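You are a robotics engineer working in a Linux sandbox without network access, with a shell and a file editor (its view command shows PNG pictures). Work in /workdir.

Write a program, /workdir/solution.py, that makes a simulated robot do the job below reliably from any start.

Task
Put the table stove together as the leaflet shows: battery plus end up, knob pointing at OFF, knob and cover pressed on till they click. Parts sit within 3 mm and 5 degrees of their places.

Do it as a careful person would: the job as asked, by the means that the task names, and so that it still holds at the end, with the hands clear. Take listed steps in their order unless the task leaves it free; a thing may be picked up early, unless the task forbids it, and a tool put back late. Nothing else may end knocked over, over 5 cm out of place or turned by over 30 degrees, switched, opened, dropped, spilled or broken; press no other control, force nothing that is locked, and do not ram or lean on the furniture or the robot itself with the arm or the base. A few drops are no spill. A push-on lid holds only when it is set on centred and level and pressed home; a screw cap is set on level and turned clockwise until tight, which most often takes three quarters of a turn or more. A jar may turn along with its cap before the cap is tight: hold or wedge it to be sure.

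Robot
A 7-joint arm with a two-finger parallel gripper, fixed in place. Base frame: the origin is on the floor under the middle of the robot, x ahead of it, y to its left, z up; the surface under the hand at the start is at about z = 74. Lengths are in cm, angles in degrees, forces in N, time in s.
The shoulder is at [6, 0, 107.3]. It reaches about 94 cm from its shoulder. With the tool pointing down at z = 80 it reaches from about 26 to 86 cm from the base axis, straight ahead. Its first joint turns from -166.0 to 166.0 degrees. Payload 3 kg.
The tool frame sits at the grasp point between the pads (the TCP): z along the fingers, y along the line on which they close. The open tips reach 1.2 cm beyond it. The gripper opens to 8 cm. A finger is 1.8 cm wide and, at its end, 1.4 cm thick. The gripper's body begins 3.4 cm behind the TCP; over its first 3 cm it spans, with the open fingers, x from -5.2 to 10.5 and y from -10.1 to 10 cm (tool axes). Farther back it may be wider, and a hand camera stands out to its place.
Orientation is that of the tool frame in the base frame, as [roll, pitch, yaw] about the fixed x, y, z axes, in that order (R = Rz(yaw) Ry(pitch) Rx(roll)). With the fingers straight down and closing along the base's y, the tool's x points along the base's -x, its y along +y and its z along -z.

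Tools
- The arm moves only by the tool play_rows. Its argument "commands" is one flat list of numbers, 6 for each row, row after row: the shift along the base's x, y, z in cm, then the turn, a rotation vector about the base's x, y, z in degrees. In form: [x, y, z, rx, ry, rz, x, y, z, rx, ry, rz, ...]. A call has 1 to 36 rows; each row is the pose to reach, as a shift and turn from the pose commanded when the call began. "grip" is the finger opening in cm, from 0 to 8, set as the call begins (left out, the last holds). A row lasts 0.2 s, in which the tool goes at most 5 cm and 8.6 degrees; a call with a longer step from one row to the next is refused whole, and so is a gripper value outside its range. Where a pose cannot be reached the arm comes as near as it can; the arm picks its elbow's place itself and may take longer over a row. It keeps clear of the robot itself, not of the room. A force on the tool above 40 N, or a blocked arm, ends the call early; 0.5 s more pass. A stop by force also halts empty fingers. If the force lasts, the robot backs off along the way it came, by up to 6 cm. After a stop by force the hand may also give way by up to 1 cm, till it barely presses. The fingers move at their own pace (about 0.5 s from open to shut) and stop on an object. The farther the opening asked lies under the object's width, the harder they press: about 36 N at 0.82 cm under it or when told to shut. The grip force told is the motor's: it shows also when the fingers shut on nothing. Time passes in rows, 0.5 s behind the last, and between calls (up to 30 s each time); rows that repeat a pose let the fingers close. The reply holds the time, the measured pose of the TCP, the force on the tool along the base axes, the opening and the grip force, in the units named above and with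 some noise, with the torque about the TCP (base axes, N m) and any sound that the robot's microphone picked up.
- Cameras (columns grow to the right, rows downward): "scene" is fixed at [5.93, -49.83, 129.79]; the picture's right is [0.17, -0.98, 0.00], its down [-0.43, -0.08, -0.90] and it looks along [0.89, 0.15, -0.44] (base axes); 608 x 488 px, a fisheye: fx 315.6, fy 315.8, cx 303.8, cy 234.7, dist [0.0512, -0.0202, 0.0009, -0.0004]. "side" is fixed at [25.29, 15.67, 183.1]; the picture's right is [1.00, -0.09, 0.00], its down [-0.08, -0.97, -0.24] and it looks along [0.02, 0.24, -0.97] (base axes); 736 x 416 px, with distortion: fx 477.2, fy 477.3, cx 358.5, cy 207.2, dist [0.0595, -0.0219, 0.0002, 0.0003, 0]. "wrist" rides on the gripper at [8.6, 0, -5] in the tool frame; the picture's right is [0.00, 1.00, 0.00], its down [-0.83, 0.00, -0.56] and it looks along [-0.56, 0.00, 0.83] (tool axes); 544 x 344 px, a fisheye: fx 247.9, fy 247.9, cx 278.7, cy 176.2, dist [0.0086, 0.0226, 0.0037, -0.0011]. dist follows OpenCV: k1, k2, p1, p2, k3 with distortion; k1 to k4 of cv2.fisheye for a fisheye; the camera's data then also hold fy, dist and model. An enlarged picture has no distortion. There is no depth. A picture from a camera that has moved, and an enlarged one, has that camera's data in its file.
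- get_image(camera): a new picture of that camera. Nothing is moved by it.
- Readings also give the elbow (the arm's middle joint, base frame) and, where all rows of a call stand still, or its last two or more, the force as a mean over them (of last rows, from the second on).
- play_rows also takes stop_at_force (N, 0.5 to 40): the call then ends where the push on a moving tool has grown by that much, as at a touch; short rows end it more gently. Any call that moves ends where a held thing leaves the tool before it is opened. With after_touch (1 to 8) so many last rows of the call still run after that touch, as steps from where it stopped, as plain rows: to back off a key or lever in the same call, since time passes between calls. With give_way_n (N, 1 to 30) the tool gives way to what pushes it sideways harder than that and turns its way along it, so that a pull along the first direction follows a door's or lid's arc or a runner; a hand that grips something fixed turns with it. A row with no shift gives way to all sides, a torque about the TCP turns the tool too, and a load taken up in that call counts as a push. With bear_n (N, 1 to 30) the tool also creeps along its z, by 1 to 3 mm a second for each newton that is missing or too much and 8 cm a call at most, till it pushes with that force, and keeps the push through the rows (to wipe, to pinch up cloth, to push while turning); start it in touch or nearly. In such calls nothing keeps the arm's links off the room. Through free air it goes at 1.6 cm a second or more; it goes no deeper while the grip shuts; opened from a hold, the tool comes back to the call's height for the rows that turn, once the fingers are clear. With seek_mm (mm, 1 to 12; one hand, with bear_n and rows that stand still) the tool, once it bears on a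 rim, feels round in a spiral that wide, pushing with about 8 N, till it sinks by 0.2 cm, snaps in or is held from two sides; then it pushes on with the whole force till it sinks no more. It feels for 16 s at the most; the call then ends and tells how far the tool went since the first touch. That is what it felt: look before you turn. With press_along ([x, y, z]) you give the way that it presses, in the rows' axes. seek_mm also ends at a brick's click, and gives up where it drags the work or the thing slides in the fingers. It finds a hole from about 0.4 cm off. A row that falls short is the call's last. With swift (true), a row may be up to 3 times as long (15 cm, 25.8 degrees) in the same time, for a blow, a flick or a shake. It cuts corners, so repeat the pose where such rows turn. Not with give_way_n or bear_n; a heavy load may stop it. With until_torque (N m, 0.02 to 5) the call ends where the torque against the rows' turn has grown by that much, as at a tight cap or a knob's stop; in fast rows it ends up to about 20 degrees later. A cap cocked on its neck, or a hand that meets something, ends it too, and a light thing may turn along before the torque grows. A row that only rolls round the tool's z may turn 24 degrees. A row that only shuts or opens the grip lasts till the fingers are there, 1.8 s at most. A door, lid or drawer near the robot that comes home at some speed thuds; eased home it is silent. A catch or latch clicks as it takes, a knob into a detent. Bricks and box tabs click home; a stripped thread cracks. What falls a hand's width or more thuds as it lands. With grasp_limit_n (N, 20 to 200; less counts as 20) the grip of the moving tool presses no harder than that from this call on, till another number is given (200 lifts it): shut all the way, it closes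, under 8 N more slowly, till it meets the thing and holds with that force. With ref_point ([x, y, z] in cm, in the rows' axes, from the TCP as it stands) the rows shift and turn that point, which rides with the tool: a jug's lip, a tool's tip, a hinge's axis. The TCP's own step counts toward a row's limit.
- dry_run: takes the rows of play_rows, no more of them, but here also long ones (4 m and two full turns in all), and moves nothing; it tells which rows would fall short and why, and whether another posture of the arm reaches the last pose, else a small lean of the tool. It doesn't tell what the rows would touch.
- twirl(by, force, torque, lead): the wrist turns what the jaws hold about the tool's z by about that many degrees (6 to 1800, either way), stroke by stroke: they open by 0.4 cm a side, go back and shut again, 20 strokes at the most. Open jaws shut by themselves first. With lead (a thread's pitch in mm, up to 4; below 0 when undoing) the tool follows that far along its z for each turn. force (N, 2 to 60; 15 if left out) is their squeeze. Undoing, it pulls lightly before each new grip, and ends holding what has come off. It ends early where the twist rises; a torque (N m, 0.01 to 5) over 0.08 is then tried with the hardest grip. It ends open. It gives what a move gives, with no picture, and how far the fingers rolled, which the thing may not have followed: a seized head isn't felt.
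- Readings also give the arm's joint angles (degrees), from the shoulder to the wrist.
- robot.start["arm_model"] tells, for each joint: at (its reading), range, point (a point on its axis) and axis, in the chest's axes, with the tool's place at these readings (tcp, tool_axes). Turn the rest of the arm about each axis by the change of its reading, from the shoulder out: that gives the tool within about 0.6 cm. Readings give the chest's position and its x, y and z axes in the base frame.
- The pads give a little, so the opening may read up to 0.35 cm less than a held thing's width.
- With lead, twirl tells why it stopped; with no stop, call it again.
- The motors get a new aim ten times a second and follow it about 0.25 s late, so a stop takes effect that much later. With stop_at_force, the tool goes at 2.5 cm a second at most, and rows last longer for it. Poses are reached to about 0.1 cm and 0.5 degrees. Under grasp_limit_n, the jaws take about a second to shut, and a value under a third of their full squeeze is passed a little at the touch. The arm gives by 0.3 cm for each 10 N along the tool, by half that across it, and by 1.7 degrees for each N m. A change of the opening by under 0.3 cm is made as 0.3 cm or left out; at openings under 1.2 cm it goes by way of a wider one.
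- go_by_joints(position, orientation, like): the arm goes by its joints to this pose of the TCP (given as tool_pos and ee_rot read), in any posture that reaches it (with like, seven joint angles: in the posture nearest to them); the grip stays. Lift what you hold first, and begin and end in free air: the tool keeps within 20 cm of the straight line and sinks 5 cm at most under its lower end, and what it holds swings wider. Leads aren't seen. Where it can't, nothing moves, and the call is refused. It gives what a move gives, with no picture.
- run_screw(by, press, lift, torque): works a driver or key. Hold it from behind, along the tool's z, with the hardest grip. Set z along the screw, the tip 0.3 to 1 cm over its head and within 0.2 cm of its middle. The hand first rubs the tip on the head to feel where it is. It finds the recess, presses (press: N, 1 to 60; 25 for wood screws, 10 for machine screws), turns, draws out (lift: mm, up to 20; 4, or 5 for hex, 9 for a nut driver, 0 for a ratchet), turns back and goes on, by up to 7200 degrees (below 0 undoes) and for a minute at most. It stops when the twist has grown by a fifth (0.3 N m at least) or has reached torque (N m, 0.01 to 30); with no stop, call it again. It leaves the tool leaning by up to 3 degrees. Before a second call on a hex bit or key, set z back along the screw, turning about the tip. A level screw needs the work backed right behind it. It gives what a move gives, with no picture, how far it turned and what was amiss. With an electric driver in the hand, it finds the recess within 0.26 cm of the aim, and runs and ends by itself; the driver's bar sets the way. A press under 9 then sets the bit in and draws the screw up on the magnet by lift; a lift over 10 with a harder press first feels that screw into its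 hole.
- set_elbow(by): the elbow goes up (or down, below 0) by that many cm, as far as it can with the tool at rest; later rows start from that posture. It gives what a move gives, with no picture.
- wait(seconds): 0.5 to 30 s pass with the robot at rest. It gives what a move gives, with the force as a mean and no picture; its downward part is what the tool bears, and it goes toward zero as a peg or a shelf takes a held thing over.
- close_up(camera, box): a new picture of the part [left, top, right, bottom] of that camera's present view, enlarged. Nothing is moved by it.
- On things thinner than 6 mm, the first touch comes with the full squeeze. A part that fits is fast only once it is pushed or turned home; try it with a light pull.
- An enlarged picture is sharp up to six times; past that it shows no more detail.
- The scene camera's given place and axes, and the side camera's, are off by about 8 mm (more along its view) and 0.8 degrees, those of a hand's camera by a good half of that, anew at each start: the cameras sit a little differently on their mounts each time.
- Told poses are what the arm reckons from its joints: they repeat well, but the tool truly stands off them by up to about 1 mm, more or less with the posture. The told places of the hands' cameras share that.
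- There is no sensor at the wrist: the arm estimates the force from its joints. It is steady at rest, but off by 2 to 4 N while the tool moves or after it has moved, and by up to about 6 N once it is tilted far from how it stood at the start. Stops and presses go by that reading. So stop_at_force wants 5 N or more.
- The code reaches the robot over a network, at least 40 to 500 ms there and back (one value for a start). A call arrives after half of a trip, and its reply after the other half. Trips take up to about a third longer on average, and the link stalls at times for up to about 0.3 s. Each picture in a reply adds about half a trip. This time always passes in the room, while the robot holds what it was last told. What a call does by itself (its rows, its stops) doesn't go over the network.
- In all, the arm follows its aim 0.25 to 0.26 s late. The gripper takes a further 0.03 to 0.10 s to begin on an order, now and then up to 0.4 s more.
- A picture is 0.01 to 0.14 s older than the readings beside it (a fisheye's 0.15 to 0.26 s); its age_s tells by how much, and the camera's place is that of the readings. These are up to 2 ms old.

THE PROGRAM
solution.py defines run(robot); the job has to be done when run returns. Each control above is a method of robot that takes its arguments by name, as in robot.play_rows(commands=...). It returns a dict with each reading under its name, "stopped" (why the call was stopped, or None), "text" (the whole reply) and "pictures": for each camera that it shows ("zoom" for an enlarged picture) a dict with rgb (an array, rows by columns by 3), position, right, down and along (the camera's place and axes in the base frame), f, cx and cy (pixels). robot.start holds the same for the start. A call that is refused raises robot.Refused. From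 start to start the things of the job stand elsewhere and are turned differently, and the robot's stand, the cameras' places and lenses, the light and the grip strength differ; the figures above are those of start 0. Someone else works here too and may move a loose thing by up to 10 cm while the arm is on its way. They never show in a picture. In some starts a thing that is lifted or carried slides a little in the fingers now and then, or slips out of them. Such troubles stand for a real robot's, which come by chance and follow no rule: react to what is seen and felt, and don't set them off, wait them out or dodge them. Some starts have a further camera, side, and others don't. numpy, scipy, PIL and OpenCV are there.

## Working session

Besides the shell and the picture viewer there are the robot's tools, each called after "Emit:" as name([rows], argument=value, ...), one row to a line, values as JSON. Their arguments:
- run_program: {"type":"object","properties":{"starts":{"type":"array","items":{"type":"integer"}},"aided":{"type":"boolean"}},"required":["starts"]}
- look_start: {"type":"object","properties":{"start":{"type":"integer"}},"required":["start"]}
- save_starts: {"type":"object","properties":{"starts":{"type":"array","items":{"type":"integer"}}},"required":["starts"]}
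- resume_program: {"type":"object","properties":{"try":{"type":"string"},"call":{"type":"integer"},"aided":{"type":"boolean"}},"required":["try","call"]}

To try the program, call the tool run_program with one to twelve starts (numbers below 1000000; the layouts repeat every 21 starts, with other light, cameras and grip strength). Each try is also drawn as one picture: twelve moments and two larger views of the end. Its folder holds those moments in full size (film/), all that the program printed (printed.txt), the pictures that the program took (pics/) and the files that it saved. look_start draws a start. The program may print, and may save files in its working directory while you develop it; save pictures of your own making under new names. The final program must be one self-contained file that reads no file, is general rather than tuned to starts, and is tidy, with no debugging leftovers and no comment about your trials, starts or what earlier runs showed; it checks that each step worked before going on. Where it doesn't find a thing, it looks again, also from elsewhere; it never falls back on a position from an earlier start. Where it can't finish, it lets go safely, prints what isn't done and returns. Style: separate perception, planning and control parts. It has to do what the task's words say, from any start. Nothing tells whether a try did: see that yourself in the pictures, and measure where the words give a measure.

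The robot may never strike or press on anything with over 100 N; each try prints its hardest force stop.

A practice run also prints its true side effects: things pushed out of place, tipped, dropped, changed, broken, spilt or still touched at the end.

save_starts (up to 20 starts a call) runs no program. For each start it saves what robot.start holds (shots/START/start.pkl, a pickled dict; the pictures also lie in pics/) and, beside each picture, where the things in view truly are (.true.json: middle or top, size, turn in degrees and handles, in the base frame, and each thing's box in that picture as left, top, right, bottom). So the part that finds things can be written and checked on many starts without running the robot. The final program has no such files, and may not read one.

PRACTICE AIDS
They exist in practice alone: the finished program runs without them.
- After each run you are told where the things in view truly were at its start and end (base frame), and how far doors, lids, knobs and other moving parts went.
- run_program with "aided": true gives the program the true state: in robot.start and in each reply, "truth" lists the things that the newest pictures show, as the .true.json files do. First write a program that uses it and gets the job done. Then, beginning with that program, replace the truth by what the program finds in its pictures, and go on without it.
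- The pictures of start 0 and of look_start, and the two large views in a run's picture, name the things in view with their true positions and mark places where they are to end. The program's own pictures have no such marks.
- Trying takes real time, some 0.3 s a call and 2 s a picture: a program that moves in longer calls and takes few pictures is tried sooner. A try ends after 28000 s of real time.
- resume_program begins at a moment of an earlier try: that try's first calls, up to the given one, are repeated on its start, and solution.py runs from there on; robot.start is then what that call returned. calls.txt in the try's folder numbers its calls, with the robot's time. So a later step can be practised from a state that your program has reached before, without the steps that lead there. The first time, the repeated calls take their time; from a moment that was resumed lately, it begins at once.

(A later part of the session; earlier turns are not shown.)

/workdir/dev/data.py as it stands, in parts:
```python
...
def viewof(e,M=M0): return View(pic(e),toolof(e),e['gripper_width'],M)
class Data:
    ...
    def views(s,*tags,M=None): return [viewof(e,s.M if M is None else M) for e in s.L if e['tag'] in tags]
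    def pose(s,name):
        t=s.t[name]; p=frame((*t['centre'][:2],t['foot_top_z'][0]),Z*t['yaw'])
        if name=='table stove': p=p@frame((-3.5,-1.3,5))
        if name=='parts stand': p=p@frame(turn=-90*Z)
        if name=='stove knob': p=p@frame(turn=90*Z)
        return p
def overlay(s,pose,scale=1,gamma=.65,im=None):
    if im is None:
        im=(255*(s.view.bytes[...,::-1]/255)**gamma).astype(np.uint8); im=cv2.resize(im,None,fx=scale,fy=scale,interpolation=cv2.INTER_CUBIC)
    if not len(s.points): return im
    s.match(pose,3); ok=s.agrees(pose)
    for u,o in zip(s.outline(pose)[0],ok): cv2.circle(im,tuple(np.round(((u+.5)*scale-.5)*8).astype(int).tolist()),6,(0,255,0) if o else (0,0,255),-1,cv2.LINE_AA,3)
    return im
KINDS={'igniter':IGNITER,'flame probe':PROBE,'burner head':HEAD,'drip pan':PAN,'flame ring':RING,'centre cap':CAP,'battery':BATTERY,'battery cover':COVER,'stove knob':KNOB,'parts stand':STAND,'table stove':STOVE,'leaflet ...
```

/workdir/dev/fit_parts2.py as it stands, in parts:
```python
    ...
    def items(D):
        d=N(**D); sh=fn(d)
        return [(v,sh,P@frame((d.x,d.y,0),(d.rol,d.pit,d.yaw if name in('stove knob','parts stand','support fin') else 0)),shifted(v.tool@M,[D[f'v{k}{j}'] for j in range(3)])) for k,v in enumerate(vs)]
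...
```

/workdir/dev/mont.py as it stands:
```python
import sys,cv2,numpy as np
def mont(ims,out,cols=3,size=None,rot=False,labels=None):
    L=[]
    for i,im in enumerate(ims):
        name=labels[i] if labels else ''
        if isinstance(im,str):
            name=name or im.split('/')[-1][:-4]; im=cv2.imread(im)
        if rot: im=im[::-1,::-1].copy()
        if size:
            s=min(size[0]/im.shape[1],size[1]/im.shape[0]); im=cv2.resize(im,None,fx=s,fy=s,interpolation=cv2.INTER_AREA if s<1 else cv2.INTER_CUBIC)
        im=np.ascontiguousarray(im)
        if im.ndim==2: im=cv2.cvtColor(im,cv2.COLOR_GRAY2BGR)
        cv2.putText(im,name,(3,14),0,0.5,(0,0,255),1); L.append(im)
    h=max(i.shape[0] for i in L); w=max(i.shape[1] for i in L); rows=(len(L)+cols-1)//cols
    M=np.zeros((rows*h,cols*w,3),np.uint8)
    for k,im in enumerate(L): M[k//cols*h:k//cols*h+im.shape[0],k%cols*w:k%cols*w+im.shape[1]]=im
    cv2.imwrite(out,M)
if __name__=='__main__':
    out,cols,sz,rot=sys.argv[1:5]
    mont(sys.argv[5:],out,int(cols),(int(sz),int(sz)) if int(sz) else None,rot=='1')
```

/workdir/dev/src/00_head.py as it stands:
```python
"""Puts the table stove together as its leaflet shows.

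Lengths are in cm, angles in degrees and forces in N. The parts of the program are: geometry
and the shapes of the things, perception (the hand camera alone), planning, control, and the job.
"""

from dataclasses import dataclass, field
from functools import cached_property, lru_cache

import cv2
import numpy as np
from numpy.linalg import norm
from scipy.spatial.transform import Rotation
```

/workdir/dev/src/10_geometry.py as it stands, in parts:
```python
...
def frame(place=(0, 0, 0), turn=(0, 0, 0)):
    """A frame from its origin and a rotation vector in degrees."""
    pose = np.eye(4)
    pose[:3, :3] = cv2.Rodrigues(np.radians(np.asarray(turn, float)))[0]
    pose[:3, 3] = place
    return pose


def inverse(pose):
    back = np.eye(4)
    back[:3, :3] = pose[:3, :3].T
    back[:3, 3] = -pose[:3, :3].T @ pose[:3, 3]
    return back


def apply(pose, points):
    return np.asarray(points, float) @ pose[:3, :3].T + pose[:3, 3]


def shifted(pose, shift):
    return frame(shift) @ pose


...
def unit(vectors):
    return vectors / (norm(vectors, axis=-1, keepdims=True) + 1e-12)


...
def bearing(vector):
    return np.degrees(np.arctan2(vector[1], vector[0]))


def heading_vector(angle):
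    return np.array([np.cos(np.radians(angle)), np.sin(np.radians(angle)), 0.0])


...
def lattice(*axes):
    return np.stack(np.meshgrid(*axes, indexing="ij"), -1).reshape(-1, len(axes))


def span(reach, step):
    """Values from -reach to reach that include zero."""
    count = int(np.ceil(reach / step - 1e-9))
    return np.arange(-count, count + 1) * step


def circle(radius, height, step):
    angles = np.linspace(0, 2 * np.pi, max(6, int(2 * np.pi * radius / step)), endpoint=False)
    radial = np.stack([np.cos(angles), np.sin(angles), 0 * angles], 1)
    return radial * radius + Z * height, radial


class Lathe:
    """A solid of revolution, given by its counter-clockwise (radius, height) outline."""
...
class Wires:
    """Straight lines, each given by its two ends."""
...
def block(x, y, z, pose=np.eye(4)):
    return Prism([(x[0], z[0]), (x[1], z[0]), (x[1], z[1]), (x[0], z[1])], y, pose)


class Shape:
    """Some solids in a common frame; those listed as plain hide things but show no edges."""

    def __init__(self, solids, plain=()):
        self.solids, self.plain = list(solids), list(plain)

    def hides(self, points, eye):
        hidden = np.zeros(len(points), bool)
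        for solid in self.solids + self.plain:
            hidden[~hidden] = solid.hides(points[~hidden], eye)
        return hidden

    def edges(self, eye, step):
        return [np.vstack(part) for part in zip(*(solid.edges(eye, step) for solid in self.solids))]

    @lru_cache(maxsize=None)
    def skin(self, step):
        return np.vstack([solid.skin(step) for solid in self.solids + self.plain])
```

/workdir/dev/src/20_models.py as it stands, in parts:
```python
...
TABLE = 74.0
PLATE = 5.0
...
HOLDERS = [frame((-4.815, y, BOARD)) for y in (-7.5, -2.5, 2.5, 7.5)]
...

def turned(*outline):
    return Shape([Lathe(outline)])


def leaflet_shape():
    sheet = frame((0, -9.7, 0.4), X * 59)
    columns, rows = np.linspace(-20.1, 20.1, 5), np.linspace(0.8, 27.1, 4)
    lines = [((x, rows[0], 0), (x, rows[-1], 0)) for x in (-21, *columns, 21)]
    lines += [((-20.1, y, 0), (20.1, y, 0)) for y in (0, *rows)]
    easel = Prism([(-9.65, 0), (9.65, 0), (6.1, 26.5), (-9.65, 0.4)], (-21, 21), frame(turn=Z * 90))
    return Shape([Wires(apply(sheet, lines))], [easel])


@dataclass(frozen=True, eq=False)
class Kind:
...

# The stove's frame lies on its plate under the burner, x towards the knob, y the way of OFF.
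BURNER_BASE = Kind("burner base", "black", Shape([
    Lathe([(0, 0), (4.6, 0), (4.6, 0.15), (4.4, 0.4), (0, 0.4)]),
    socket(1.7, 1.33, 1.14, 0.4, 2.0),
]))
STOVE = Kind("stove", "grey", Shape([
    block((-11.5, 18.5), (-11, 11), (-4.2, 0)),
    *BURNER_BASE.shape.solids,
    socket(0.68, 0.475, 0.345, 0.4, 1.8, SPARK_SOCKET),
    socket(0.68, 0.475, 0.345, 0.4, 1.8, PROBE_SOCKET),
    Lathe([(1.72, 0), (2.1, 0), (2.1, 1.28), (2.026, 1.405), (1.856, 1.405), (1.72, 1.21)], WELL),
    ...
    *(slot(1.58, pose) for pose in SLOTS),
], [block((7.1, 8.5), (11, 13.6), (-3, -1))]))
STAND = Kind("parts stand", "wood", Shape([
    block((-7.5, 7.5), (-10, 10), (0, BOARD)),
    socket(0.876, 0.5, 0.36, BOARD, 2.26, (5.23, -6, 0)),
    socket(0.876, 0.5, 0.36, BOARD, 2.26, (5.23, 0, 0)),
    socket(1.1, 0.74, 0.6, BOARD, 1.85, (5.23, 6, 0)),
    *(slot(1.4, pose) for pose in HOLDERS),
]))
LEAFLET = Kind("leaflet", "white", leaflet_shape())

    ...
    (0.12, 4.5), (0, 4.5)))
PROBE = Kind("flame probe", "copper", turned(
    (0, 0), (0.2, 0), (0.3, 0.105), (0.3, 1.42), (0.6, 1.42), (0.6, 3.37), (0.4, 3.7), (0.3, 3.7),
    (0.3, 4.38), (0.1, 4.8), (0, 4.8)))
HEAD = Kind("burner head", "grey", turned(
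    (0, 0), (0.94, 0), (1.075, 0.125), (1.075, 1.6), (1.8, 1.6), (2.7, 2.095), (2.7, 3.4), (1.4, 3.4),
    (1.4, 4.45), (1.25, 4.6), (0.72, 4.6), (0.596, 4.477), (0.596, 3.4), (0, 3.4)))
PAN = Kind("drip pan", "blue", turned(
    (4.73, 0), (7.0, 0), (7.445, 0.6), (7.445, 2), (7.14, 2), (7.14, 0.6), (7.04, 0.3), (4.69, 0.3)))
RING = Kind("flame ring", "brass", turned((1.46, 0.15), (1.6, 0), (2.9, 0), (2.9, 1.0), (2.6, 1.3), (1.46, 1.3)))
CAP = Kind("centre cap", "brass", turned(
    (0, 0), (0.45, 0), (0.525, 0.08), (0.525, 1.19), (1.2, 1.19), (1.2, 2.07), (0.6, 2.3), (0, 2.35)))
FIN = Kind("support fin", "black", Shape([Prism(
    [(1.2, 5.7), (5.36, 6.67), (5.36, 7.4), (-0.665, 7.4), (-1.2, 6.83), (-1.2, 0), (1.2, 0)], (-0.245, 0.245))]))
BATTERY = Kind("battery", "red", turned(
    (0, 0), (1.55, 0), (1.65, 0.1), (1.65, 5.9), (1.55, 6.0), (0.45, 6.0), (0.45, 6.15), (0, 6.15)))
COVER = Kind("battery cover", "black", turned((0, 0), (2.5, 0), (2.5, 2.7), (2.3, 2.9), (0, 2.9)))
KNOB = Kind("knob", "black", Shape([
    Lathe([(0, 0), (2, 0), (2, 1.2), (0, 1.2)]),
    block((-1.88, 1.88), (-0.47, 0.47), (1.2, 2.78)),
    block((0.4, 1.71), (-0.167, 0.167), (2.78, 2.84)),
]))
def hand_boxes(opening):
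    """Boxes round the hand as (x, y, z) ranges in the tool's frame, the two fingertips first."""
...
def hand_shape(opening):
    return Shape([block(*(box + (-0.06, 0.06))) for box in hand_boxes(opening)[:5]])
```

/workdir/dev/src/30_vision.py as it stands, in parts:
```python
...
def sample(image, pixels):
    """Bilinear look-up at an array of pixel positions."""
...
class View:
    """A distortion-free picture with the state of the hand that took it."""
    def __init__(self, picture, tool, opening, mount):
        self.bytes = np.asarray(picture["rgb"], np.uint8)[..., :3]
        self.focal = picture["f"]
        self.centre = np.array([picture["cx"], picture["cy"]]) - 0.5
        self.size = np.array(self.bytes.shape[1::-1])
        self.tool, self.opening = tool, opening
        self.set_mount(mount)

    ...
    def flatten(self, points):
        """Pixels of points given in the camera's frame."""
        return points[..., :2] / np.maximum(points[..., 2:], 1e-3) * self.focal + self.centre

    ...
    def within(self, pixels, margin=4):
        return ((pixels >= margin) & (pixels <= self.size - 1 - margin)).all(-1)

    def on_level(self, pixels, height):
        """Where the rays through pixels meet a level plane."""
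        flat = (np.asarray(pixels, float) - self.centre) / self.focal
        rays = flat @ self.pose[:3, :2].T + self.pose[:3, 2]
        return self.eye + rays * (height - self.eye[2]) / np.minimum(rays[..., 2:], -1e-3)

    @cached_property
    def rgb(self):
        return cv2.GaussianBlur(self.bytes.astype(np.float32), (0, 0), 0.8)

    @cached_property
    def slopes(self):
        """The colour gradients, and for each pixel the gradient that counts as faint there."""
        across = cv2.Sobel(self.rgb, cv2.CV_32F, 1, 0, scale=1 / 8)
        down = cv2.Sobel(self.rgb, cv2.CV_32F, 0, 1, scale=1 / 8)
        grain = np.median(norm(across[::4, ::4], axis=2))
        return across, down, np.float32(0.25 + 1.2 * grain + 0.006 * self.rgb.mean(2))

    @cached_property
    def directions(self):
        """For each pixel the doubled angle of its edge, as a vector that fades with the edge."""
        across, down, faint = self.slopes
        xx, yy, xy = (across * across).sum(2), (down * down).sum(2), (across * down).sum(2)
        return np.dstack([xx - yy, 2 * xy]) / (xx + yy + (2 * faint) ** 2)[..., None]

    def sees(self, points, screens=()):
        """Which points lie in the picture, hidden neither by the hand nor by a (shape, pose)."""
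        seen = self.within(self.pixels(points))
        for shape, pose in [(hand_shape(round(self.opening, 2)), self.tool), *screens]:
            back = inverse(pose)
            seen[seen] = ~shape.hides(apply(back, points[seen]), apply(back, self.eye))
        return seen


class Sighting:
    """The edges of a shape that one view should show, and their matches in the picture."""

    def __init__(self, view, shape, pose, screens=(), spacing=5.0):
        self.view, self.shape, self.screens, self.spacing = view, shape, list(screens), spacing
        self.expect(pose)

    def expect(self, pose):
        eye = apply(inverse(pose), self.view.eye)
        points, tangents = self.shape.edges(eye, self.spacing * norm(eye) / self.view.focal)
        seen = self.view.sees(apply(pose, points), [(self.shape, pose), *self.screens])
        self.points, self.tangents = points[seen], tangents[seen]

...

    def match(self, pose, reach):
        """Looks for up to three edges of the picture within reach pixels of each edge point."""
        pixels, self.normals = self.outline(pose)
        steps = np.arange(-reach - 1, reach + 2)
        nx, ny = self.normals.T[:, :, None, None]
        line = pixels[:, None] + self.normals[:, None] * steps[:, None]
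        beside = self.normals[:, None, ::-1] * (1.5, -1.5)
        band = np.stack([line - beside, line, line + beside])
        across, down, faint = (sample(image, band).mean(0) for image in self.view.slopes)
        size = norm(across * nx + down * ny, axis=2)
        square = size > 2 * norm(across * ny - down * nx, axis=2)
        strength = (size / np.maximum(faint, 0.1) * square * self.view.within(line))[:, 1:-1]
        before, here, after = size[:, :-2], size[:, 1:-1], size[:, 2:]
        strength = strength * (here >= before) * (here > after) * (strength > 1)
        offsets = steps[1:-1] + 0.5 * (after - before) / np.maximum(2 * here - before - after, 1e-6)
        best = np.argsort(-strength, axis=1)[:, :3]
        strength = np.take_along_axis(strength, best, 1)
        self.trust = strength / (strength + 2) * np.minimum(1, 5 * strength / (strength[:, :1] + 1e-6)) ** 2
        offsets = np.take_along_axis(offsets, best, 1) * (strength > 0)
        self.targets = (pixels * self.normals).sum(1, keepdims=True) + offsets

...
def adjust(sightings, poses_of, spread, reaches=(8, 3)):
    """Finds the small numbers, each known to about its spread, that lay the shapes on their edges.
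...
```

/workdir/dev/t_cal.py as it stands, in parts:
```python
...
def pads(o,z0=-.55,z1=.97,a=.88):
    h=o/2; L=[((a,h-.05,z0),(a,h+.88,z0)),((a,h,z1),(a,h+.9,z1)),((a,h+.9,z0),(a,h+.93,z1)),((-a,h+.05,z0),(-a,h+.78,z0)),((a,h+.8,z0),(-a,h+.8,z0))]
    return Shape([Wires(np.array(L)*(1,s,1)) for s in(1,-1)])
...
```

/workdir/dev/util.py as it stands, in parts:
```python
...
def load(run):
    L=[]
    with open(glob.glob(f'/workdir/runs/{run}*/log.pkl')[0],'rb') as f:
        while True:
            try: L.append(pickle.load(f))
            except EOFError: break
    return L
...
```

View /workdir/tmp/a.png

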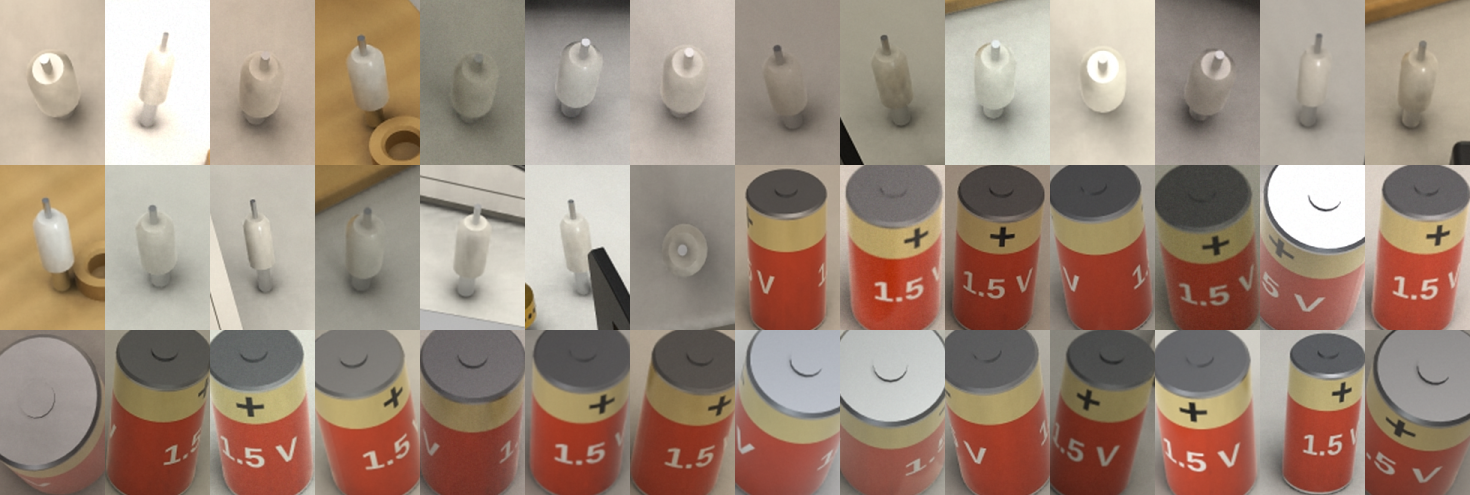

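```bash
cd /workdir && python - <<'E'
import re
p='dev/src/10_geometry.py'; s=open(p).read()
s=s[:s.index('class Shape:')]+'''class Shape:
    """Some solids in a common frame; those listed as plain hide things but show no edges."""

    def __init__(self, name, colour, solids, plain=()):
        self.name, self.colour = name, colour
        self.solids, self.plain = list(solids), list(plain)

    def hides(self, points, eye):
        hidden = np.zeros(len(points), bool)
        for solid in self.solids + self.plain:
            hidden[~hidden] = solid.hides(points[~hidden], eye)
        return hidden

    def edges(self, eye, step):
        """Points and tangents of the edges that can be seen from eye."""
        points, tangents = (np.vstack(part) for part in zip(*(solid.edges(eye, step) for solid in self.solids)))
        seen = ~self.hides(points, eye)
        return points[seen], tangents[seen]

    @lru_cache(maxsize=None)
    def sketch(self, eye):
        """A few of the edge points, for a quick search."""
        points, tangents = self.edges(np.array(eye), self.reach / 20)
        some = np.linspace(0, len(points) - 1, 90).astype(int)
        return points[some], tangents[some]

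    @lru_cache(maxsize=None)
    def skin(self, step):
        return np.vstack([solid.skin(step) for solid in self.solids + self.plain])

    @cached_property
    def middle(self):
        return (self.skin(2.0).min(0) + self.skin(2.0).max(0)) / 2

    @cached_property
    def reach(self):
        """The radius of a ball about the middle that holds the shape."""
        return norm(self.skin(2.0) - self.middle, axis=1).max()


@dataclass(eq=False)
class Thing:
    """A shape at a pose."""

    shape: Shape
    pose: np.ndarray

    @property
    def middle(self):
        return apply(self.pose, self.shape.middle)

    def skin(self, step):
        return apply(self.pose, self.shape.skin(step))

    def hides(self, points, eye):
        hidden = norm(np.cross(unit(points - eye), self.middle - eye), axis=1) < 1.1 * self.shape.reach
        if hidden.any():
            back = inverse(self.pose)
            hidden[hidden] = self.shape.hides(apply(back, points[hidden]), apply(back, eye))
        return hidden


'''
open(p,'w').write(s)

p='dev/src/20_models.py'; s=open(p).read()
s=s.replace('''def turned(*outline):
    return Shape([Lathe(outline)])''','''def turned(*outline):
    return [Lathe(outline)]''')
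s=s.replace('return Shape([Wires(apply(sheet, lines))], [easel])','return Shape("leaflet", "white", [Wires(apply(sheet, lines))], [easel])')
s=s[:s.index('@dataclass(frozen=True')]+s[s.index("# The stove's frame"):]
s=s.replace('Kind("leaflet", "white", leaflet_shape())','leaflet_shape()').replace('Kind(','Shape(').replace(', Shape([\n',', [\n').replace('\n]))','\n])').replace('(-3, -1))]))','(-3, -1))])').replace('BURNER_BASE.shape.solids','BURNER_BASE.solids')
s=s.replace('''    return Shape([block(*(box + (-0.06, 0.06))) for box in hand_boxes(opening)[:5]])
''','''    return Shape("hand", "grey", [block(*(box + (-0.06, 0.06))) for box in hand_boxes(opening)[:5]])


def pad_shape(opening):
    """The sharp edges of the finger pads."""
    near, far, upper, lower = 0.88, -0.88, -0.56, 0.985
    lines = np.array([
        ((near, 0, upper), (near, 0.95, upper)), ((near, 0.05, lower), (near, 0.97, lower)),
        ((near, 0.97, upper), (near, 1.0, lower)), ((far, 0.1, upper), (far, 0.85, upper)),
        ((near, 0.87, upper), (far, 0.87, upper))]) + Y * opening / 2
    return Shape("pads", "black", [Wires(lines), Wires(lines * (1, -1, 1))])
''')
open(p,'w').write(s)

p='dev/src/30_vision.py'; s=open(p).read()
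a=s.index('    def sees(self'); b=s.index('    def match(self')
s=s[:a]+'''    @cached_property
    def hand(self):
        return Thing(hand_shape(round(self.opening, 2)), self.tool)

    def sees(self, points, screens):
        """Which points lie in the picture and are hidden by none of the things in screens."""
        seen = self.within(self.pixels(points))
        for screen in screens:
            seen[seen] = ~screen.hides(points[seen], self.eye)
        return seen

    def scale(self, point):
        """Pixels for each cm at a point."""
        return self.focal / max(apply(self.from_base, point)[2], 1.0)

    def normals(self, points, tangents):
        """The unit normals, in the picture, of edges through these points."""
        return unit(self.pixels(points + 0.01 * tangents) - self.pixels(points))[:, ::-1] * (1, -1)


def doubled(normals):
    """Vectors with twice the angle, as in View.directions."""
    across, down = normals.T
    return np.stack([across * across - down * down, 2 * across * down], 1)


class Sighting:
    """The edges of a thing that one view should show, and their matches in the picture."""

    def __init__(self, view, thing, screens):
        step = min(5 / view.scale(thing.middle), thing.shape.reach / 12)
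        points, tangents = thing.shape.edges(apply(inverse(thing.pose), view.eye), step)
        seen = view.sees(apply(thing.pose, points), screens)
        self.view, self.points, self.tangents = view, points[seen], tangents[seen]
        self.share = seen.sum() / max(len(seen), 1)

    def outline(self, pose):
        """Pixels and unit normals of the edge points."""
        points = apply(pose, self.points)
        return self.view.pixels(points), self.view.normals(points, self.tangents @ pose[:3, :3].T)

    def likeness(self, pose):
        """How well the picture's edge directions agree at each edge point (-1 to 1)."""
        pixels, normals = self.outline(pose)
        return (sample(self.view.directions, pixels) * doubled(normals)).sum(1)

'''+s[b:]
open(p,'w').write(s)
E
cat > dev/src/40_search.py <<'E'
# ======================================================================================
# Perception, part 2: finding the table and the things on it
# ======================================================================================

# Ranges of hue, saturation and value, with the table top taken as white.
COLOURS = {
    "blue": ((200, 245), (0.3, 1), (0, 9)),
    "brass": ((37, 55), (0.45, 1), (0, 9)),
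    "wood": ((27, 40), (0.33, 0.7), (0, 9)),
    "copper": ((12, 28), (0.25, 1), (0, 9)),
    "red": ((0, 15), (0.2, 1), (0, 9)),
    "black": ((0, 360), (0, 0.25), (0, 0.52)),
    "grey": ((0, 360), (0, 0.15), (0.3, 0.9)),
    "white": ((0, 360), (0, 0.2), (0.5, 9)),
}
ON_A_SURFACE = (0.5, 0.5, 0.02, 0.05, 0.05, 4)


class Table:
    """The table top; x of its frame leads from the robot to the wall behind it."""

    def __init__(self, pose, half):
        self.pose, self.half = pose, np.array(half)

    def inset(self, points):
        """How far points lie inside the edges, seen from above."""
        return (self.half - abs(apply(inverse(self.pose), points)[..., :2])).min(-1)

    def places(self, step, margin=0.0):
        return apply(self.pose, lattice(*(span(half - margin, step) for half in self.half), [0]))


def find_table(views, centre):
    """Finds the four straight edges at which the light top ends, in the plane of the top."""
    step, steps = 0.5, span(125, 0.5)
    ground = lattice(steps, steps, [0])
    rise, count = np.zeros((len(ground), 2)), np.full(len(ground), 0.5)
    for view in views:
        pixels = view.pixels(ground + (*centre[:2], TABLE))
        light = np.log(sample(view.rgb, pixels).mean(1) + 5).reshape(len(steps), -1)
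        slope, seen = np.stack(np.gradient(light), -1).reshape(-1, 2), view.within(pixels, 8)
        rise[seen] += (slope / (norm(slope, axis=1, keepdims=True) + 0.03))[seen]
        count += seen
    ground, rise, offsets = ground[count > 1, :2], (rise / count[:, None])[count > 1], span(180, step)

    def sides(angle, least, most):
        way, width = heading_vector(angle)[:2], offsets - offsets[:, None]
        profile = np.bincount(np.rint((ground @ way - offsets[0]) / step).astype(int), rise @ way, len(offsets))
        profile = np.convolve(profile, (1, 2, 1), "same")
        gain = (profile[:, None] - profile) * (width > least) * (width < most)
        return gain.max(), offsets[list(np.unravel_index(gain.argmax(), gain.shape))]

    ahead = bearing(sum(view.pose[:3, 2] for view in views))
    angle = max(ahead + span(50, 0.5), key=lambda trial: sides(trial, 50, 90)[0])
    ends = np.array([sides(angle, 50, 90)[1], sides(angle + 90, 100, 180)[1]])
    pose = frame((*centre[:2], TABLE), Z * angle) @ frame((*ends.mean(1), 0))
    return Table(pose, np.ptp(ends, axis=1) / 2)


class World:
    """What is known of the room."""

    def __init__(self):
        self.table = None
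        self.things = []

    def get(self, shape):
        return next((thing for thing in self.things if thing.shape is shape), None)

    def without(self, *things):
        return [thing for thing in self.things if thing not in things]

    def supported(self, places):
        """The places, lifted onto the stand's board or the stove's plate where these lie."""
        places = np.array(places, float)
        places[:, 2] = TABLE
        for thing in self.things:
            if thing.shape in (STAND, STOVE):
                corners, inner = thing.shape.solids[0].corners, apply(inverse(thing.pose), places)
                above = ((inner > corners.min(0)) & (inner < corners.max(0)))[:, :2].all(1)
                places[above, 2] = thing.pose[2, 3] + corners[:, 2].max()
        return places


def tinted(view, colour, world):
    """A mask of the pixels that have one of the COLOURS."""
    if view.tints is None:
        ground = view.on_level(lattice(*(np.linspace(0, size, 24) for size in view.size)), TABLE)
        bare = ground[(world.table.inset(ground) > 0) & view.sees(ground, [view.hand, *world.things])]
        if len(bare) > 10:
            white = np.percentile(sample(view.rgb, view.pixels(bare)), 60, axis=0)
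        else:
            white = np.percentile(view.rgb[::8, ::8], 85, axis=(0, 1))
        view.tints = cv2.cvtColor(view.rgb / np.float32(white + 1), cv2.COLOR_RGB2HSV)
    low, high = np.array(COLOURS[colour], float).T
    return cv2.inRange(view.tints, low, high).astype(np.float32) / 255


def sightings_of(views, thing, screens):
    near = [view for view in views
            if view.within(view.pixels(thing.middle), -thing.shape.reach * view.scale(thing.middle))]
    sightings = [Sighting(view, thing, [view.hand, *screens]) for view in near]
    return [sighting for sighting in sightings if len(sighting.points) > 12]


def fit(views, thing, screens, spread=ON_A_SURFACE, reaches=(8, 3, 2), axes=None):
    """Moves the thing onto its edges in the views; spread says how free it is along and about axes.

    Returns how like the pictures it then is, from about 0 (not at all) to 1.
    """
    axes = frame(thing.pose[:3, 3]) if axes is None else axes
    rest = inverse(axes) @ thing.pose
    sightings = sightings_of(views, thing, screens)
    if not sightings:
        return 0.0

    def poses_of(numbers):
        return [axes @ frame(numbers[:3], numbers[3:]) @ rest] * len(sightings)

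    thing.pose = poses_of(adjust(sightings, poses_of, spread, reaches))[0]
    likeness = np.concatenate([sighting.likeness(thing.pose) for sighting in sightings]).mean()
    return likeness * min(1.0, 3 * sum(sighting.share for sighting in sightings))


def colour_share(views, thing, world):
    """The largest share of the thing's surface that one of the views shows in its colour."""
    skin, shares = thing.skin(round(thing.shape.reach / 8, 2)), [0.0]
    for view in views:
        seen = skin[view.sees(skin, [thing, view.hand, *world.without(thing)])]
        if len(seen) > 0.1 * len(skin):
            shares.append(sample(tinted(view, thing.shape.colour, world), view.pixels(seen)).mean())
    return max(shares)


def sweep(view, shape, rests, places, step):
    """Slides the shape's outline over the places; yields the best (likeness, pose) of each patch."""
    blur = 0.45 * step * view.scale(places.mean(0))
    directions = cv2.GaussianBlur(view.directions, (0, 0), blur) * np.float32(np.hypot(1, blur / 1.8))
    patches = np.floor(places[:, :2] / (32 * step)) @ (1, 1000)
    for patch in np.unique(patches):
        some, best = places[patches == patch], (0.0, None)
        centre, in_camera = some.mean(0), apply(view.from_base, some).astype(np.float32)[:, None]
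        for rest in rests:
            eye = apply(inverse(rest), view.eye - centre)
            grain = 2.0 ** np.round(np.log2(norm(eye) / 8))
            points, tangents = shape.sketch(tuple(np.round(eye / grain) * grain + 0.01))
            points = apply(rest, points)
            wanted = doubled(view.normals(centre + points, tangents @ rest[:3, :3].T))
            found = sample(directions, view.flatten(in_camera + np.float32(points @ view.pose[:3, :3])))
            likeness = found.reshape(len(some), -1) @ wanted.ravel() / len(points)
            if likeness.max() > best[0]:
                best = likeness.max(), shifted(rest, some[likeness.argmax()])
        if best[0] > 0.1:
            yield best


def spun(shape, rest, step, middle=0.0, reach=180.0):
    """The resting pose turned about the vertical in steps that move its outline by about step."""
    return [frame(turn=Z * (middle + turn)) @ rest for turn in span(reach, np.degrees(step / shape.reach))]


def hunt(views, shape, rests, places, step, world):
    """Looks for a shape that rests at one of the places. Returns (likeness, thing), best first."""
    proposals = []
    for view in views:
        middles = places + Z * apply(rests[0], shape.middle)[2]
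        pixels = view.pixels(middles)
        inside = view.within(pixels)
        if inside.any():
            size = (int(2 * shape.reach * view.scale(middles[inside].mean(0))) + 1,) * 2
            signs = np.dstack([tinted(view, shape.colour, world), norm(view.directions, axis=2) > 0.5])
            inside[inside] = sample(cv2.blur(signs, size), pixels[inside]).min(1) > 0.015
            inside[inside] = view.sees(middles[inside], [thing for thing in world.things if thing.shape is LEAFLET])
        if inside.any():
            proposals += sweep(view, shape, rests, places[inside], step)
    tried, found = [], []
    for _, pose in sorted(proposals, key=lambda proposal: -proposal[0]):
        if len(tried) < 10 and not any(abs(pose - other).max() < 2.5 * step for other in tried):
            tried.append(pose)
            thing = Thing(shape, pose)
            likeness = fit(views, thing, world.things, (step, step) + ON_A_SURFACE[2:], (int(12 * step) + 2, 3, 2))
            found.append((likeness * min(1.0, colour_share(views, thing, world) / 0.2), thing))
    return sorted(found, key=lambda entry: -entry[0])


E
sed -i 's/        self.tool, self.opening = tool, opening/        self.tool, self.opening = tool, opening\n        self.tints = None/; s/self.centre = np.array(\[picture\["cx"\], picture\["cy"\]\]) - 0.5/self.centre = np.float32([picture["cx"], picture["cy"]]) - 0.5/; s/self.focal = picture\["f"\]/self.focal = float(picture["f"])/' dev/src/30_vision.py
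cat > dev/t_hunt.py <<'E'
from data import *
import data
I=np.eye(4)
for i in map(int,sys.argv[1:]):
    D=Data(i); W=World(); wide=D.views('wide'); fine=D.views('near','far'); W.table=find_table(wide,np.array([6.,0,0])); o=f'{i:2d} '; t0=time.time()
    def rep(n,F,t):
        global o
        P=D.pose(n); good=[f for f in F if norm((f[1].pose-P)[:3,3])<(1 if n=='leaflet' else .35)]; bad=[f for f in F if norm((f[1].pose-P)[:3,3])>1.5]
        ok=good and F[0] is good[0]
        o+=f"{'' if ok else '!!'}{n.split()[-1][:3]} {good[0][0]*100 if good else 0:.0f}/{bad[0][0]*100 if bad else 0:.0f} "+(f"({time.time()-t:.0f}s) " if time.time()-t>2 else '')
        W.things.append(F[0][1])
    t=time.time(); F=hunt(wide,BURNER_BASE,[I],W.table.places(.3,9)+Z*PLATE,.3,W)
    v=max(wide,key=lambda v:-norm(v.pixels(F[0][1].middle)-v.centre)); th=Thing(STOVE,next(sweep(v,STOVE,spun(STOVE,I,.7),F[0][1].pose[None,:3,3],.5))[1]); rep('table stove',[(fit(wide,th,[]),th)]+F[1:],t)
    t=time.time(); rep('parts stand',hunt(wide,STAND,spun(STAND,I,.6),W.table.places(.6,6),.6,W),t)
    W.things+=[Thing(FIN,W.get(STAND).pose@h) for h in HOLDERS]
    t=time.time(); rep('leaflet',hunt(wide,LEAFLET,spun(LEAFLET,I,1.2,bearing(W.table.pose[:3,0])-90,40),W.table.places(1.,8),1.,W),t)
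    for n in('drip pan','flame ring','battery','centre cap','battery cover','stove knob','burner head','flame probe','igniter'):
        k=KINDS[n]; t=time.time(); P=W.supported(W.table.places(.2)); P=P[P[:,2]<77]
        rep(n,hunt(fine+(wide if k is PAN else []),k,spun(k,I,.4) if k is KNOB else [I],P,.2,W),t)
    print(o,f'{time.time()-t0:.0f}s',flush=True)
E
cd dev; python t_hunt.py 0 1
```

```text
Traceback (most recent call last):
  File "/workdir/dev/t_hunt.py", line 1, in <module>
    from data import *
  File "/workdir/dev/data.py", line 3, in <module>
    for f in sorted(glob.glob('/workdir/dev/src/*.py')): exec(compile(open(f).read(),f,'exec'))
                                                         ~~~~^^^^^^^^^^^^^^^^^^^^^^^^^^^^^^^^^^
  File "/workdir/dev/src/20_models.py", line 72, in <module>
    FIN = Shape("support fin", "black", Shape([Prism(
                                        ~~~~~^^^^^^^^
TypeError: Shape.__init__() missing 2 required positional arguments: 'colour' and 'solids'
```

```bash
cd /workdir && sed -i 's/"black", Shape(\[Prism(/"black", [Prism(/; s/(-0.245, 0.245))\]))/(-0.245, 0.245))])/' dev/src/20_models.py && cd dev && export OMP_NUM_THREADS=1 OPENBLAS_NUM_THREADS=1 && (python t_hunt.py $(seq 0 2 20) > /tmp/o1 2>&1 & python t_hunt.py $(seq 1 2 20) > /tmp/o2 2>&1; wait; sort -n /tmp/o1 /tmp/o2)
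```

```text
 0 sto 84/25 sta 66/18 (9s) lea 73/58 (4s) pan 91/40 (3s) rin 87/30 !!bat 0/26 cap 95/54 cov 96/39 kno 76/30 (15s) hea 81/36 pro 68/19 !!ign 47/72  41s
 1 sto 68/37 sta 67/31 (11s) lea 57/44 (4s) pan 84/37 (3s) rin 83/29 bat 80/31 cap 88/33 cov 79/39 kno 64/27 (13s) hea 79/37 pro 65/4 !!ign 57/59  40s
 2 sto 80/33 sta 66/28 (9s) lea 76/58 (4s) pan 88/48 (3s) rin 90/22 bat 86/20 cap 85/66 cov 92/42 kno 76/65 (15s) hea 81/36 pro 68/21 !!ign 35/59  40s
 3 sto 81/31 sta 67/22 (11s) lea 75/57 (4s) pan 89/53 (2s) rin 91/27 bat 84/16 cap 85/67 cov 93/47 kno 70/51 (16s) hea 82/41 pro 61/10 ign 65/58  43s
 4 sto 73/42 sta 55/31 (9s) lea 59/40 (4s) pan 83/42 (3s) rin 80/22 bat 79/11 cap 80/62 cov 86/44 kno 72/58 (15s) hea 68/37 pro 62/16 !!ign 0/60  41s
 5 sto 76/42 sta 64/26 (10s) lea 70/51 (3s) pan 87/47 (2s) rin 87/29 bat 76/12 cap 79/50 cov 78/43 kno 75/31 (14s) hea 80/38 !!pro 0/14 ign 39/36  39s
 6 sto 76/36 sta 64/5 (11s) lea 68/44 (4s) pan 87/44 (3s) rin 84/26 bat 84/18 cap 80/51 cov 89/43 kno 72/63 (16s) hea 79/40 pro 67/15 !!ign 38/68  41s
 7 sto 81/32 sta 62/24 (10s) lea 72/48 (4s) pan 89/42 (3s) rin 84/27 bat 67/6 cap 85/59 cov 87/41 kno 71/25 (16s) hea 76/44 (2s) pro 59/13 !!ign 0/67  43s
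 8 sto 82/30 sta 65/25 (10s) lea 75/44 (4s) pan 92/34 (3s) rin 88/36 bat 79/24 cap 94/54 cov 91/51 kno 73/33 (14s) hea 80/37 pro 68/22 !!ign 51/70  39s
 9 sto 81/22 sta 64/24 (9s) lea 69/51 (4s) pan 86/46 (2s) rin 89/25 bat 82/4 cap 92/63 cov 90/41 kno 75/51 (13s) hea 75/39 !!pro 0/9 !!ign 0/32  36s
10 sto 81/37 sta 61/23 (8s) lea 75/48 (3s) pan 89/3 (2s) rin 93/26 bat 82/34 cap 79/50 cov 89/43 kno 76/66 (13s) hea 77/44 pro 57/23 !!ign 42/60  35s
11 sto 74/34 sta 63/12 (10s) lea 66/52 (3s) pan 86/29 (3s) rin 91/23 bat 78/15 cap 83/51 cov 88/45 kno 70/10 (15s) hea 75/40 pro 59/16 !!ign 0/56  39s
12 sto 78/35 sta 61/19 (10s) lea 69/35 (3s) pan 89/38 (3s) rin 87/16 bat 86/13 cap 88/42 cov 89/53 kno 72/37 (11s) hea 78/40 pro 59/14 !!ign 0/51  34s
13 sto 73/36 sta 57/24 (10s) lea 65/39 (3s) pan 86/51 (2s) rin 89/17 bat 83/19 cap 82/52 cov 85/43 kno 67/59 (14s) hea 74/47 !!pro 0/29 ign 39/30  38s
14 sto 78/43 sta 64/11 (9s) lea 70/41 (3s) pan 91/44 (2s) rin 86/22 bat 72/16 cap 81/63 cov 87/54 kno 76/52 (12s) hea 75/38 pro 66/13 !!ign 59/72  33s
15 sto 80/33 sta 63/27 (8s) lea 70/54 (3s) pan 90/52 (2s) rin 84/28 bat 73/2 cap 86/73 cov 94/51 kno 74/61 (13s) hea 78/45 pro 59/16 !!ign 0/56  34s
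16 sto 79/45 sta 63/7 (8s) lea 72/54 (3s) pan 91/40 (2s) rin 90/24 bat 83/16 cap 91/67 cov 79/42 kno 75/37 (11s) hea 81/36 pro 57/17 !!ign 50/64  31s
17 sto 77/31 sta 59/19 (8s) lea 67/44 (3s) pan 86/36 (3s) rin 89/11 bat 79/17 cap 92/64 cov 88/39 kno 72/62 (14s) hea 75/54 pro 60/16 !!ign 0/58  36s
18 sto 82/33 sta 66/17 (7s) lea 73/41 (3s) pan 89/56 (2s) rin 88/13 bat 82/21 cap 90/56 cov 91/43 kno 77/74 (11s) hea 78/42 pro 63/22 !!ign 53/60  31s
19 sto 76/34 sta 65/10 (9s) lea 69/50 (3s) pan 86/41 rin 83/19 !!bat 0/24 cap 75/58 cov 85/50 kno 72/52 (12s) hea 59/43 pro 58/18 ign 56/54  33s
20 sto 80/36 sta 66/23 (8s) lea 74/57 (3s) pan 89/49 (2s) rin 87/24 bat 70/14 cap 92/48 cov 90/42 kno 76/31 (12s) hea 77/48 pro 74/12 !!ign 43/71  33s
```

```bash
cd /workdir && python - <<'E'
p='dev/src/40_search.py'; s=open(p).read()
a=s.index('def sweep(')
s=s[:a]+'''def sweep(view, shape, rests, places, step, mask):
    """Slides the shape's outline over the places; yields the best (likeness, pose) of each patch."""
    blur = 0.45 * step * view.scale(places.mean(0))
    directions = cv2.GaussianBlur(view.directions, (0, 0), blur) * np.float32(np.hypot(1, blur / 1.8))
    patches = np.floor(places[:, :2] / (24 * step)) @ (1, 1000)
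    for patch in np.unique(patches):
        some, best = places[patches == patch], (0.0, None)
        centre, in_camera = some.mean(0), apply(view.from_base, some).astype(np.float32)[:, None]

        def look_up(image, points, which=slice(None)):
            return sample(image, view.flatten(in_camera[which] + np.float32(points @ view.pose[:3, :3])))

        for rest in rests:
            eye = apply(inverse(rest), view.eye - centre)
            grain = 2.0 ** np.round(np.log2(norm(eye) / 8))
            points, tangents, face = shape.sketch(tuple(np.round(eye / grain) * grain + 0.01))
            tint = np.minimum(look_up(mask, apply(rest, face)).mean(1) / COLOURS[shape.colour][3], 1)
            likely = tint > 0.4
            if likely.any():
                points = apply(rest, points)
                wanted = doubled(view.normals(centre + points, tangents @ rest[:3, :3].T)).ravel() / len(points)
                likeness = look_up(directions, points, likely).reshape(likely.sum(), -1) @ wanted * tint[likely]
                if likeness.max() > best[0]:
                    best = likeness.max(), shifted(rest, some[likely][likeness.argmax()])
        if best[0] > 0.1:
            yield best


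def spun(shape, rest, step, middle=0.0, reach=180.0):
    """The resting pose turned about the vertical in steps that move its outline by about step."""
    return [frame(turn=Z * (middle + turn)) @ rest for turn in span(reach, np.degrees(step / shape.reach))]


def hunt(views, shape, rests, places, step, world):
    """Looks for a shape that rests at one of the places. Returns (likeness, thing), best first."""
    proposals, middles = [], places + Z * apply(rests[0], shape.middle)[2]
    large = [thing for thing in world.things if thing.shape in (LEAFLET, STOVE)]
    for view in views:
        pixels, mask = view.pixels(middles), tinted(view, shape.colour, world)
        likely = view.within(pixels)
        if likely.any():
            size = (int(2 * shape.reach * view.scale(middles[likely].mean(0))) + 1,) * 2
            signs = cv2.blur(np.dstack([mask, norm(view.directions, axis=2) > 0.4]), size)
            likely[likely] = sample(signs, pixels[likely]).min(1) > 0.015
            likely[likely] = view.sees(middles[likely], large)
        if likely.any():
            proposals += sweep(view, shape, rests, places[likely], step, mask)
    tried, found = [], []
    for _, pose in sorted(proposals, key=lambda proposal: -proposal[0]):
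        if len(tried) < 12 and not any(abs(pose - other).max() < 1.5 * step for other in tried):
            tried.append(pose)
            thing = Thing(shape, pose)
            likeness = fit(views, thing, world.things, (step, step) + ON_A_SURFACE[2:], (int(12 * step) + 2, 3, 2))
            tint = colour_share(views, thing, world) / COLOURS[shape.colour][3]
            found.append((likeness * min(1.0, tint), thing))
    return sorted(found, key=lambda entry: -entry[0])


'''
a=s.index('# Ranges of hue'); b=s.index('ON_A_SURFACE =')
s=s[:a]+'''# Ranges of hue, saturation and value, with the table top taken as white, and how much of a
# thing of that colour is sure to show it.
COLOURS = {
    "blue": ((200, 245), (0.3, 1), (0, 9), 0.5),
    "brass": ((37, 55), (0.45, 1), (0, 9), 0.5),
    "wood": ((27, 40), (0.33, 0.7), (0, 9), 0.6),
    "copper": ((12, 28), (0.25, 1), (0, 9), 0.25),
    "red": ((0, 15), (0.2, 1), (0, 9), 0.2),
    "black": ((0, 360), (0, 0.25), (0, 0.52), 0.6),
    "grey": ((0, 360), (0, 0.15), (0.2, 0.9), 0.6),
    "white": ((0, 360), (0, 0.25), (0.5, 9), 0.6),
}
'''+s[b:]
s=s.replace('np.array(COLOURS[colour], float).T','np.array(COLOURS[colour][:3], float).T')
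a=s.index('    def supported'); b=s.index('def tinted')
s=s[:a]+'''    def supported(self, places):
        """The places, lifted onto the stand's board or the stove's plate where these lie."""
        places = np.array(places, float)
        places[:, 2] = TABLE
        for thing in self.things:
            if thing.shape in (STAND, STOVE):
                corners, inner = thing.shape.solids[0].corners, apply(inverse(thing.pose), places)
                above = ((inner > corners.min(0)) & (inner < corners.max(0)))[:, :2].all(1)
                places[above, 2] = thing.pose[2, 3] + corners[:, 2].max()
        return places

    def vacant(self, places):
        """Those of the places, on what lies there, where no known thing stands."""
        places = self.supported(places)
        taken = KDTree(np.vstack([thing.skin(0.6) for thing in self.things]))
        return places[taken.query(places + Z * 1.1, distance_upper_bound=1.0)[0] > 0.9]


'''+s[b:]
s=s.replace("return likeness * min(1.0, 3 * sum(sighting.share for sighting in sightings))","return likeness * min(1.0, 1.8 * max(sighting.share for sighting in sightings))")
open(p,'w').write(s)
p='dev/src/10_geometry.py'; s=open(p).read()
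a=s.index('        """A few of the edge'); b=s.index('    @lru_cache(maxsize=None)\n    def skin')
s=s[:a]+'''        """A few edge points, their tangents and a few points of the face, for a quick search."""
        eye, face = np.array(eye), self.skin(self.reach / 5)
        points, tangents = self.edges(eye, self.reach / 20)
        return thinned(points, 90), thinned(tangents, 90), thinned(face[~self.hides(face, eye)], 23)

'''+s[b:]
s=s.replace('def circle(','''def thinned(rows, count):
    return rows[np.linspace(0, len(rows) - 1, count).astype(int)]


def circle(''')
open(p,'w').write(s)
p='dev/src/00_head.py'; s=open(p).read()
open(p,'w').write(s.replace('from scipy.spatial.transform','from scipy.spatial import KDTree\nfrom scipy.spatial.transform'))
p='dev/t_hunt.py'; s=open(p).read()
s=s.replace('W.supported(','W.vacant(').replace(",.5))[1])",",.5,np.ones((544,544),'f')))[1])")
s=s.replace("        W.things.append(F[0][1])","""        if not ok or (bad and bad[0][0]>good[0][0]-.1):
            for f in bad[:1]+[(0,Thing(KINDS[n],P))]:
                S=sorted(sightings_of(fine,f[1],W.things),key=lambda s:-s.share)[:1]
                for sg in S:
                    im=overlay(sg,f[1].pose,2,1); u=(sg.view.pixels(f[1].middle)*2).astype(int).clip(90,998); cv2.imwrite(f'/workdir/tmp/fp/{i}{n[:3]}{int(f[0]>0)}.png',im[u[1]-90:u[1]+90,u[0]-90:u[0]+90])
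        W.things.append(F[0][1] if ok else Thing(KINDS[n],P))""")
open(p,'w').write(s)
E
mkdir -p tmp/fp; cat > dev/all.sh <<'E'
#!/bin/bash
cd /workdir/dev; export OMP_NUM_THREADS=1 OPENBLAS_NUM_THREADS=1; rm -f /workdir/tmp/fp/*
python $1 $(seq 0 2 20) > /tmp/o1 2>&1 & python $1 $(seq 1 2 20) > /tmp/o2 2>&1; wait; sort -n /tmp/o1 /tmp/o2
E
chmod +x dev/all.sh; dev/all.sh t_hunt.py | sed 's/([0-9]*s) //g; s/sto.*bat/bat/'; grep -c '!!\(sto\|sta\|lea\|pan\|rin\|bat\)' /tmp/o1 /tmp/o2; python dev/mont.py tmp/a.png 10 150 1 tmp/fp/*
```

```text
 0 bat 0/26 cap 95/24 cov 96/23 kno 76/35 hea 81/27 pro 68/14 ign 47/17  30s
 1 bat 80/15 cap 88/30 cov 79/35 kno 64/46 hea 79/24 pro 65/13 ign 56/15  29s
 2 bat 86/26 cap 85/54 cov 92/24 kno 76/41 hea 81/23 pro 68/20 ign 35/16  27s
 3 bat 84/16 cap 85/35 cov 93/24 kno 70/40 hea 82/24 pro 61/10 ign 60/21  30s
 4 bat 79/13 cap 80/47 cov 86/29 kno 72/36 hea 68/30 pro 62/17 ign 30/22  28s
 5 bat 76/12 cap 79/22 cov 78/42 kno 75/39 hea 80/22 !!pro 0/15 ign 39/20  28s
 6 bat 84/19 cap 80/24 cov 89/43 kno 72/45 hea 79/28 pro 67/15 ign 38/24  26s
 7 bat 67/6 cap 85/26 cov 87/37 kno 71/31 hea 76/26 pro 59/14 ign 38/15  26s
 8 bat 79/11 cap 94/24 cov 91/51 kno 73/37 hea 80/31 pro 68/27 ign 51/27  20s
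 9 bat 82/17 cap 92/51 cov 90/29 kno 75/40 hea 75/28 pro 49/11 ign 39/19  20s
10 bat 82/34 cap 79/28 cov 89/40 kno 76/43 hea 77/27 pro 57/20 ign 42/24  20s
11 bat 78/15 cap 83/30 cov 88/45 kno 70/36 hea 75/24 pro 59/12 ign 43/17  21s
12 bat 86/13 cap 88/20 cov 89/52 kno 72/42 hea 78/33 pro 59/6 ign 40/20  19s
13 bat 83/19 cap 82/21 cov 85/37 kno 67/50 hea 74/26 pro 52/22 ign 39/15  22s
14 bat 72/4 cap 81/58 cov 87/49 kno 76/46 hea 75/28 pro 66/11 !!ign 0/15  20s
15 bat 73/0 cap 86/30 cov 94/51 kno 74/44 hea 78/29 pro 59/11 ign 48/24  21s
16 bat 83/17 cap 91/31 cov 79/26 kno 75/51 hea 81/23 pro 57/27 ign 50/28  19s
17 bat 79/16 cap 92/22 cov 88/32 kno 72/51 hea 75/25 pro 60/29 ign 30/22  21s
18 bat 82/21 cap 90/14 cov 91/21 kno 77/41 hea 79/34 pro 63/22 ign 53/29  18s
19 bat 0/24 cap 75/20 cov 85/49 kno 72/38 !!hea 59/28 pro 58/15 ign 56/26  20s
20 bat 70/12 cap 92/27 cov 90/37 kno 76/38 hea 77/32 pro 74/12 ign 43/19  22s
/tmp/o1:1
/tmp/o2:1
```

View /workdir/tmp/a.png

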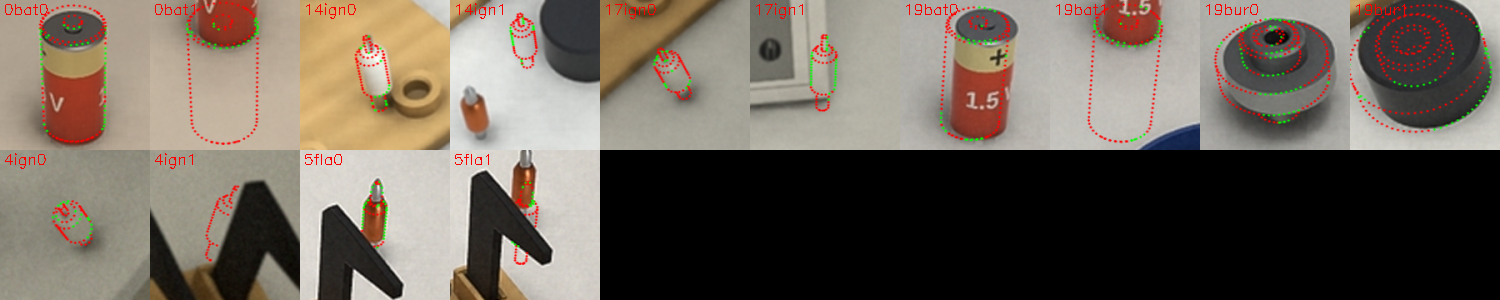

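```bash
cd /workdir/dev && cat > t.py <<'E'
from data import *
for i in (0,5,14,19,3,8):
    D=Data(i); o=[]; A=load(D.run); E=[e for e in D.L if e['tag']=='wide']
    for e in E[1:-1]:
        v=viewof(e,D.M); Th=[Thing(KINDS[n],D.pose(n)) for n in KINDS if n not in('leaflet','parts stand')]; S=[(s,t) for t in Th for s in sightings_of([v],t,[])]
        if not S: continue
        n=adjust([s for s,t in S],lambda n:[frame((6,0,0),Z*n[0])@frame((-6,0,0))@t.pose for s,t in S],[1.],(4,2)); o.append(n[0])
    print(i,np.sign(E[1]['joint angles'][0]-E[0]['joint angles'][0]),np.round(o,2),[round(float(np.degrees(np.arctan2(e['tool_pos'][1],e['tool_pos'][0]-6))),2) for e in E],E[1]['pic'].get('age_s'))
e=[e for e in A if e['call']=='close_up'][3]; print({k:v for k,v in e.items() if k in('text','t')})
E
python t.py
```

```text
0 1.0 [ 0.01 -0.02 -0.09 -0.01 -0.06] [3.04, 23.1, 43.06, 63.0, 83.09, 103.11, 117.98] 0.172
5 1.0 [-0.04 -0.05 -0.05 -0.04 -0.01] [-15.52, 4.51, 24.44, 44.47, 64.42, 84.46, 104.5] 0.204
14 1.0 [-0.13 -0.09 -0.1  -0.08 -0.12] [-15.38, 4.62, 24.61, 44.65, 64.64, 84.62, 104.67] 0.246
19 1.0 [-0.02 -0.02 -0.01  0.01] [1.04, 21.06, 41.04, 61.13, 81.18, 101.1] 0.241
3 -1.0 [ 0.02 -0.05 -0.02 -0.02  0.  ] [108.05, 88.01, 67.94, 48.03, 27.97, 8.05, -11.94] 0.221
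8 -1.0 [ 0.06  0.06  0.01  0.07 -0.01] [73.47, 53.51, 33.45, 13.39, -6.59, -26.64, -46.57] 0.169
{'text': '1.20 times; it has an f, cx and cy of its own'}
```

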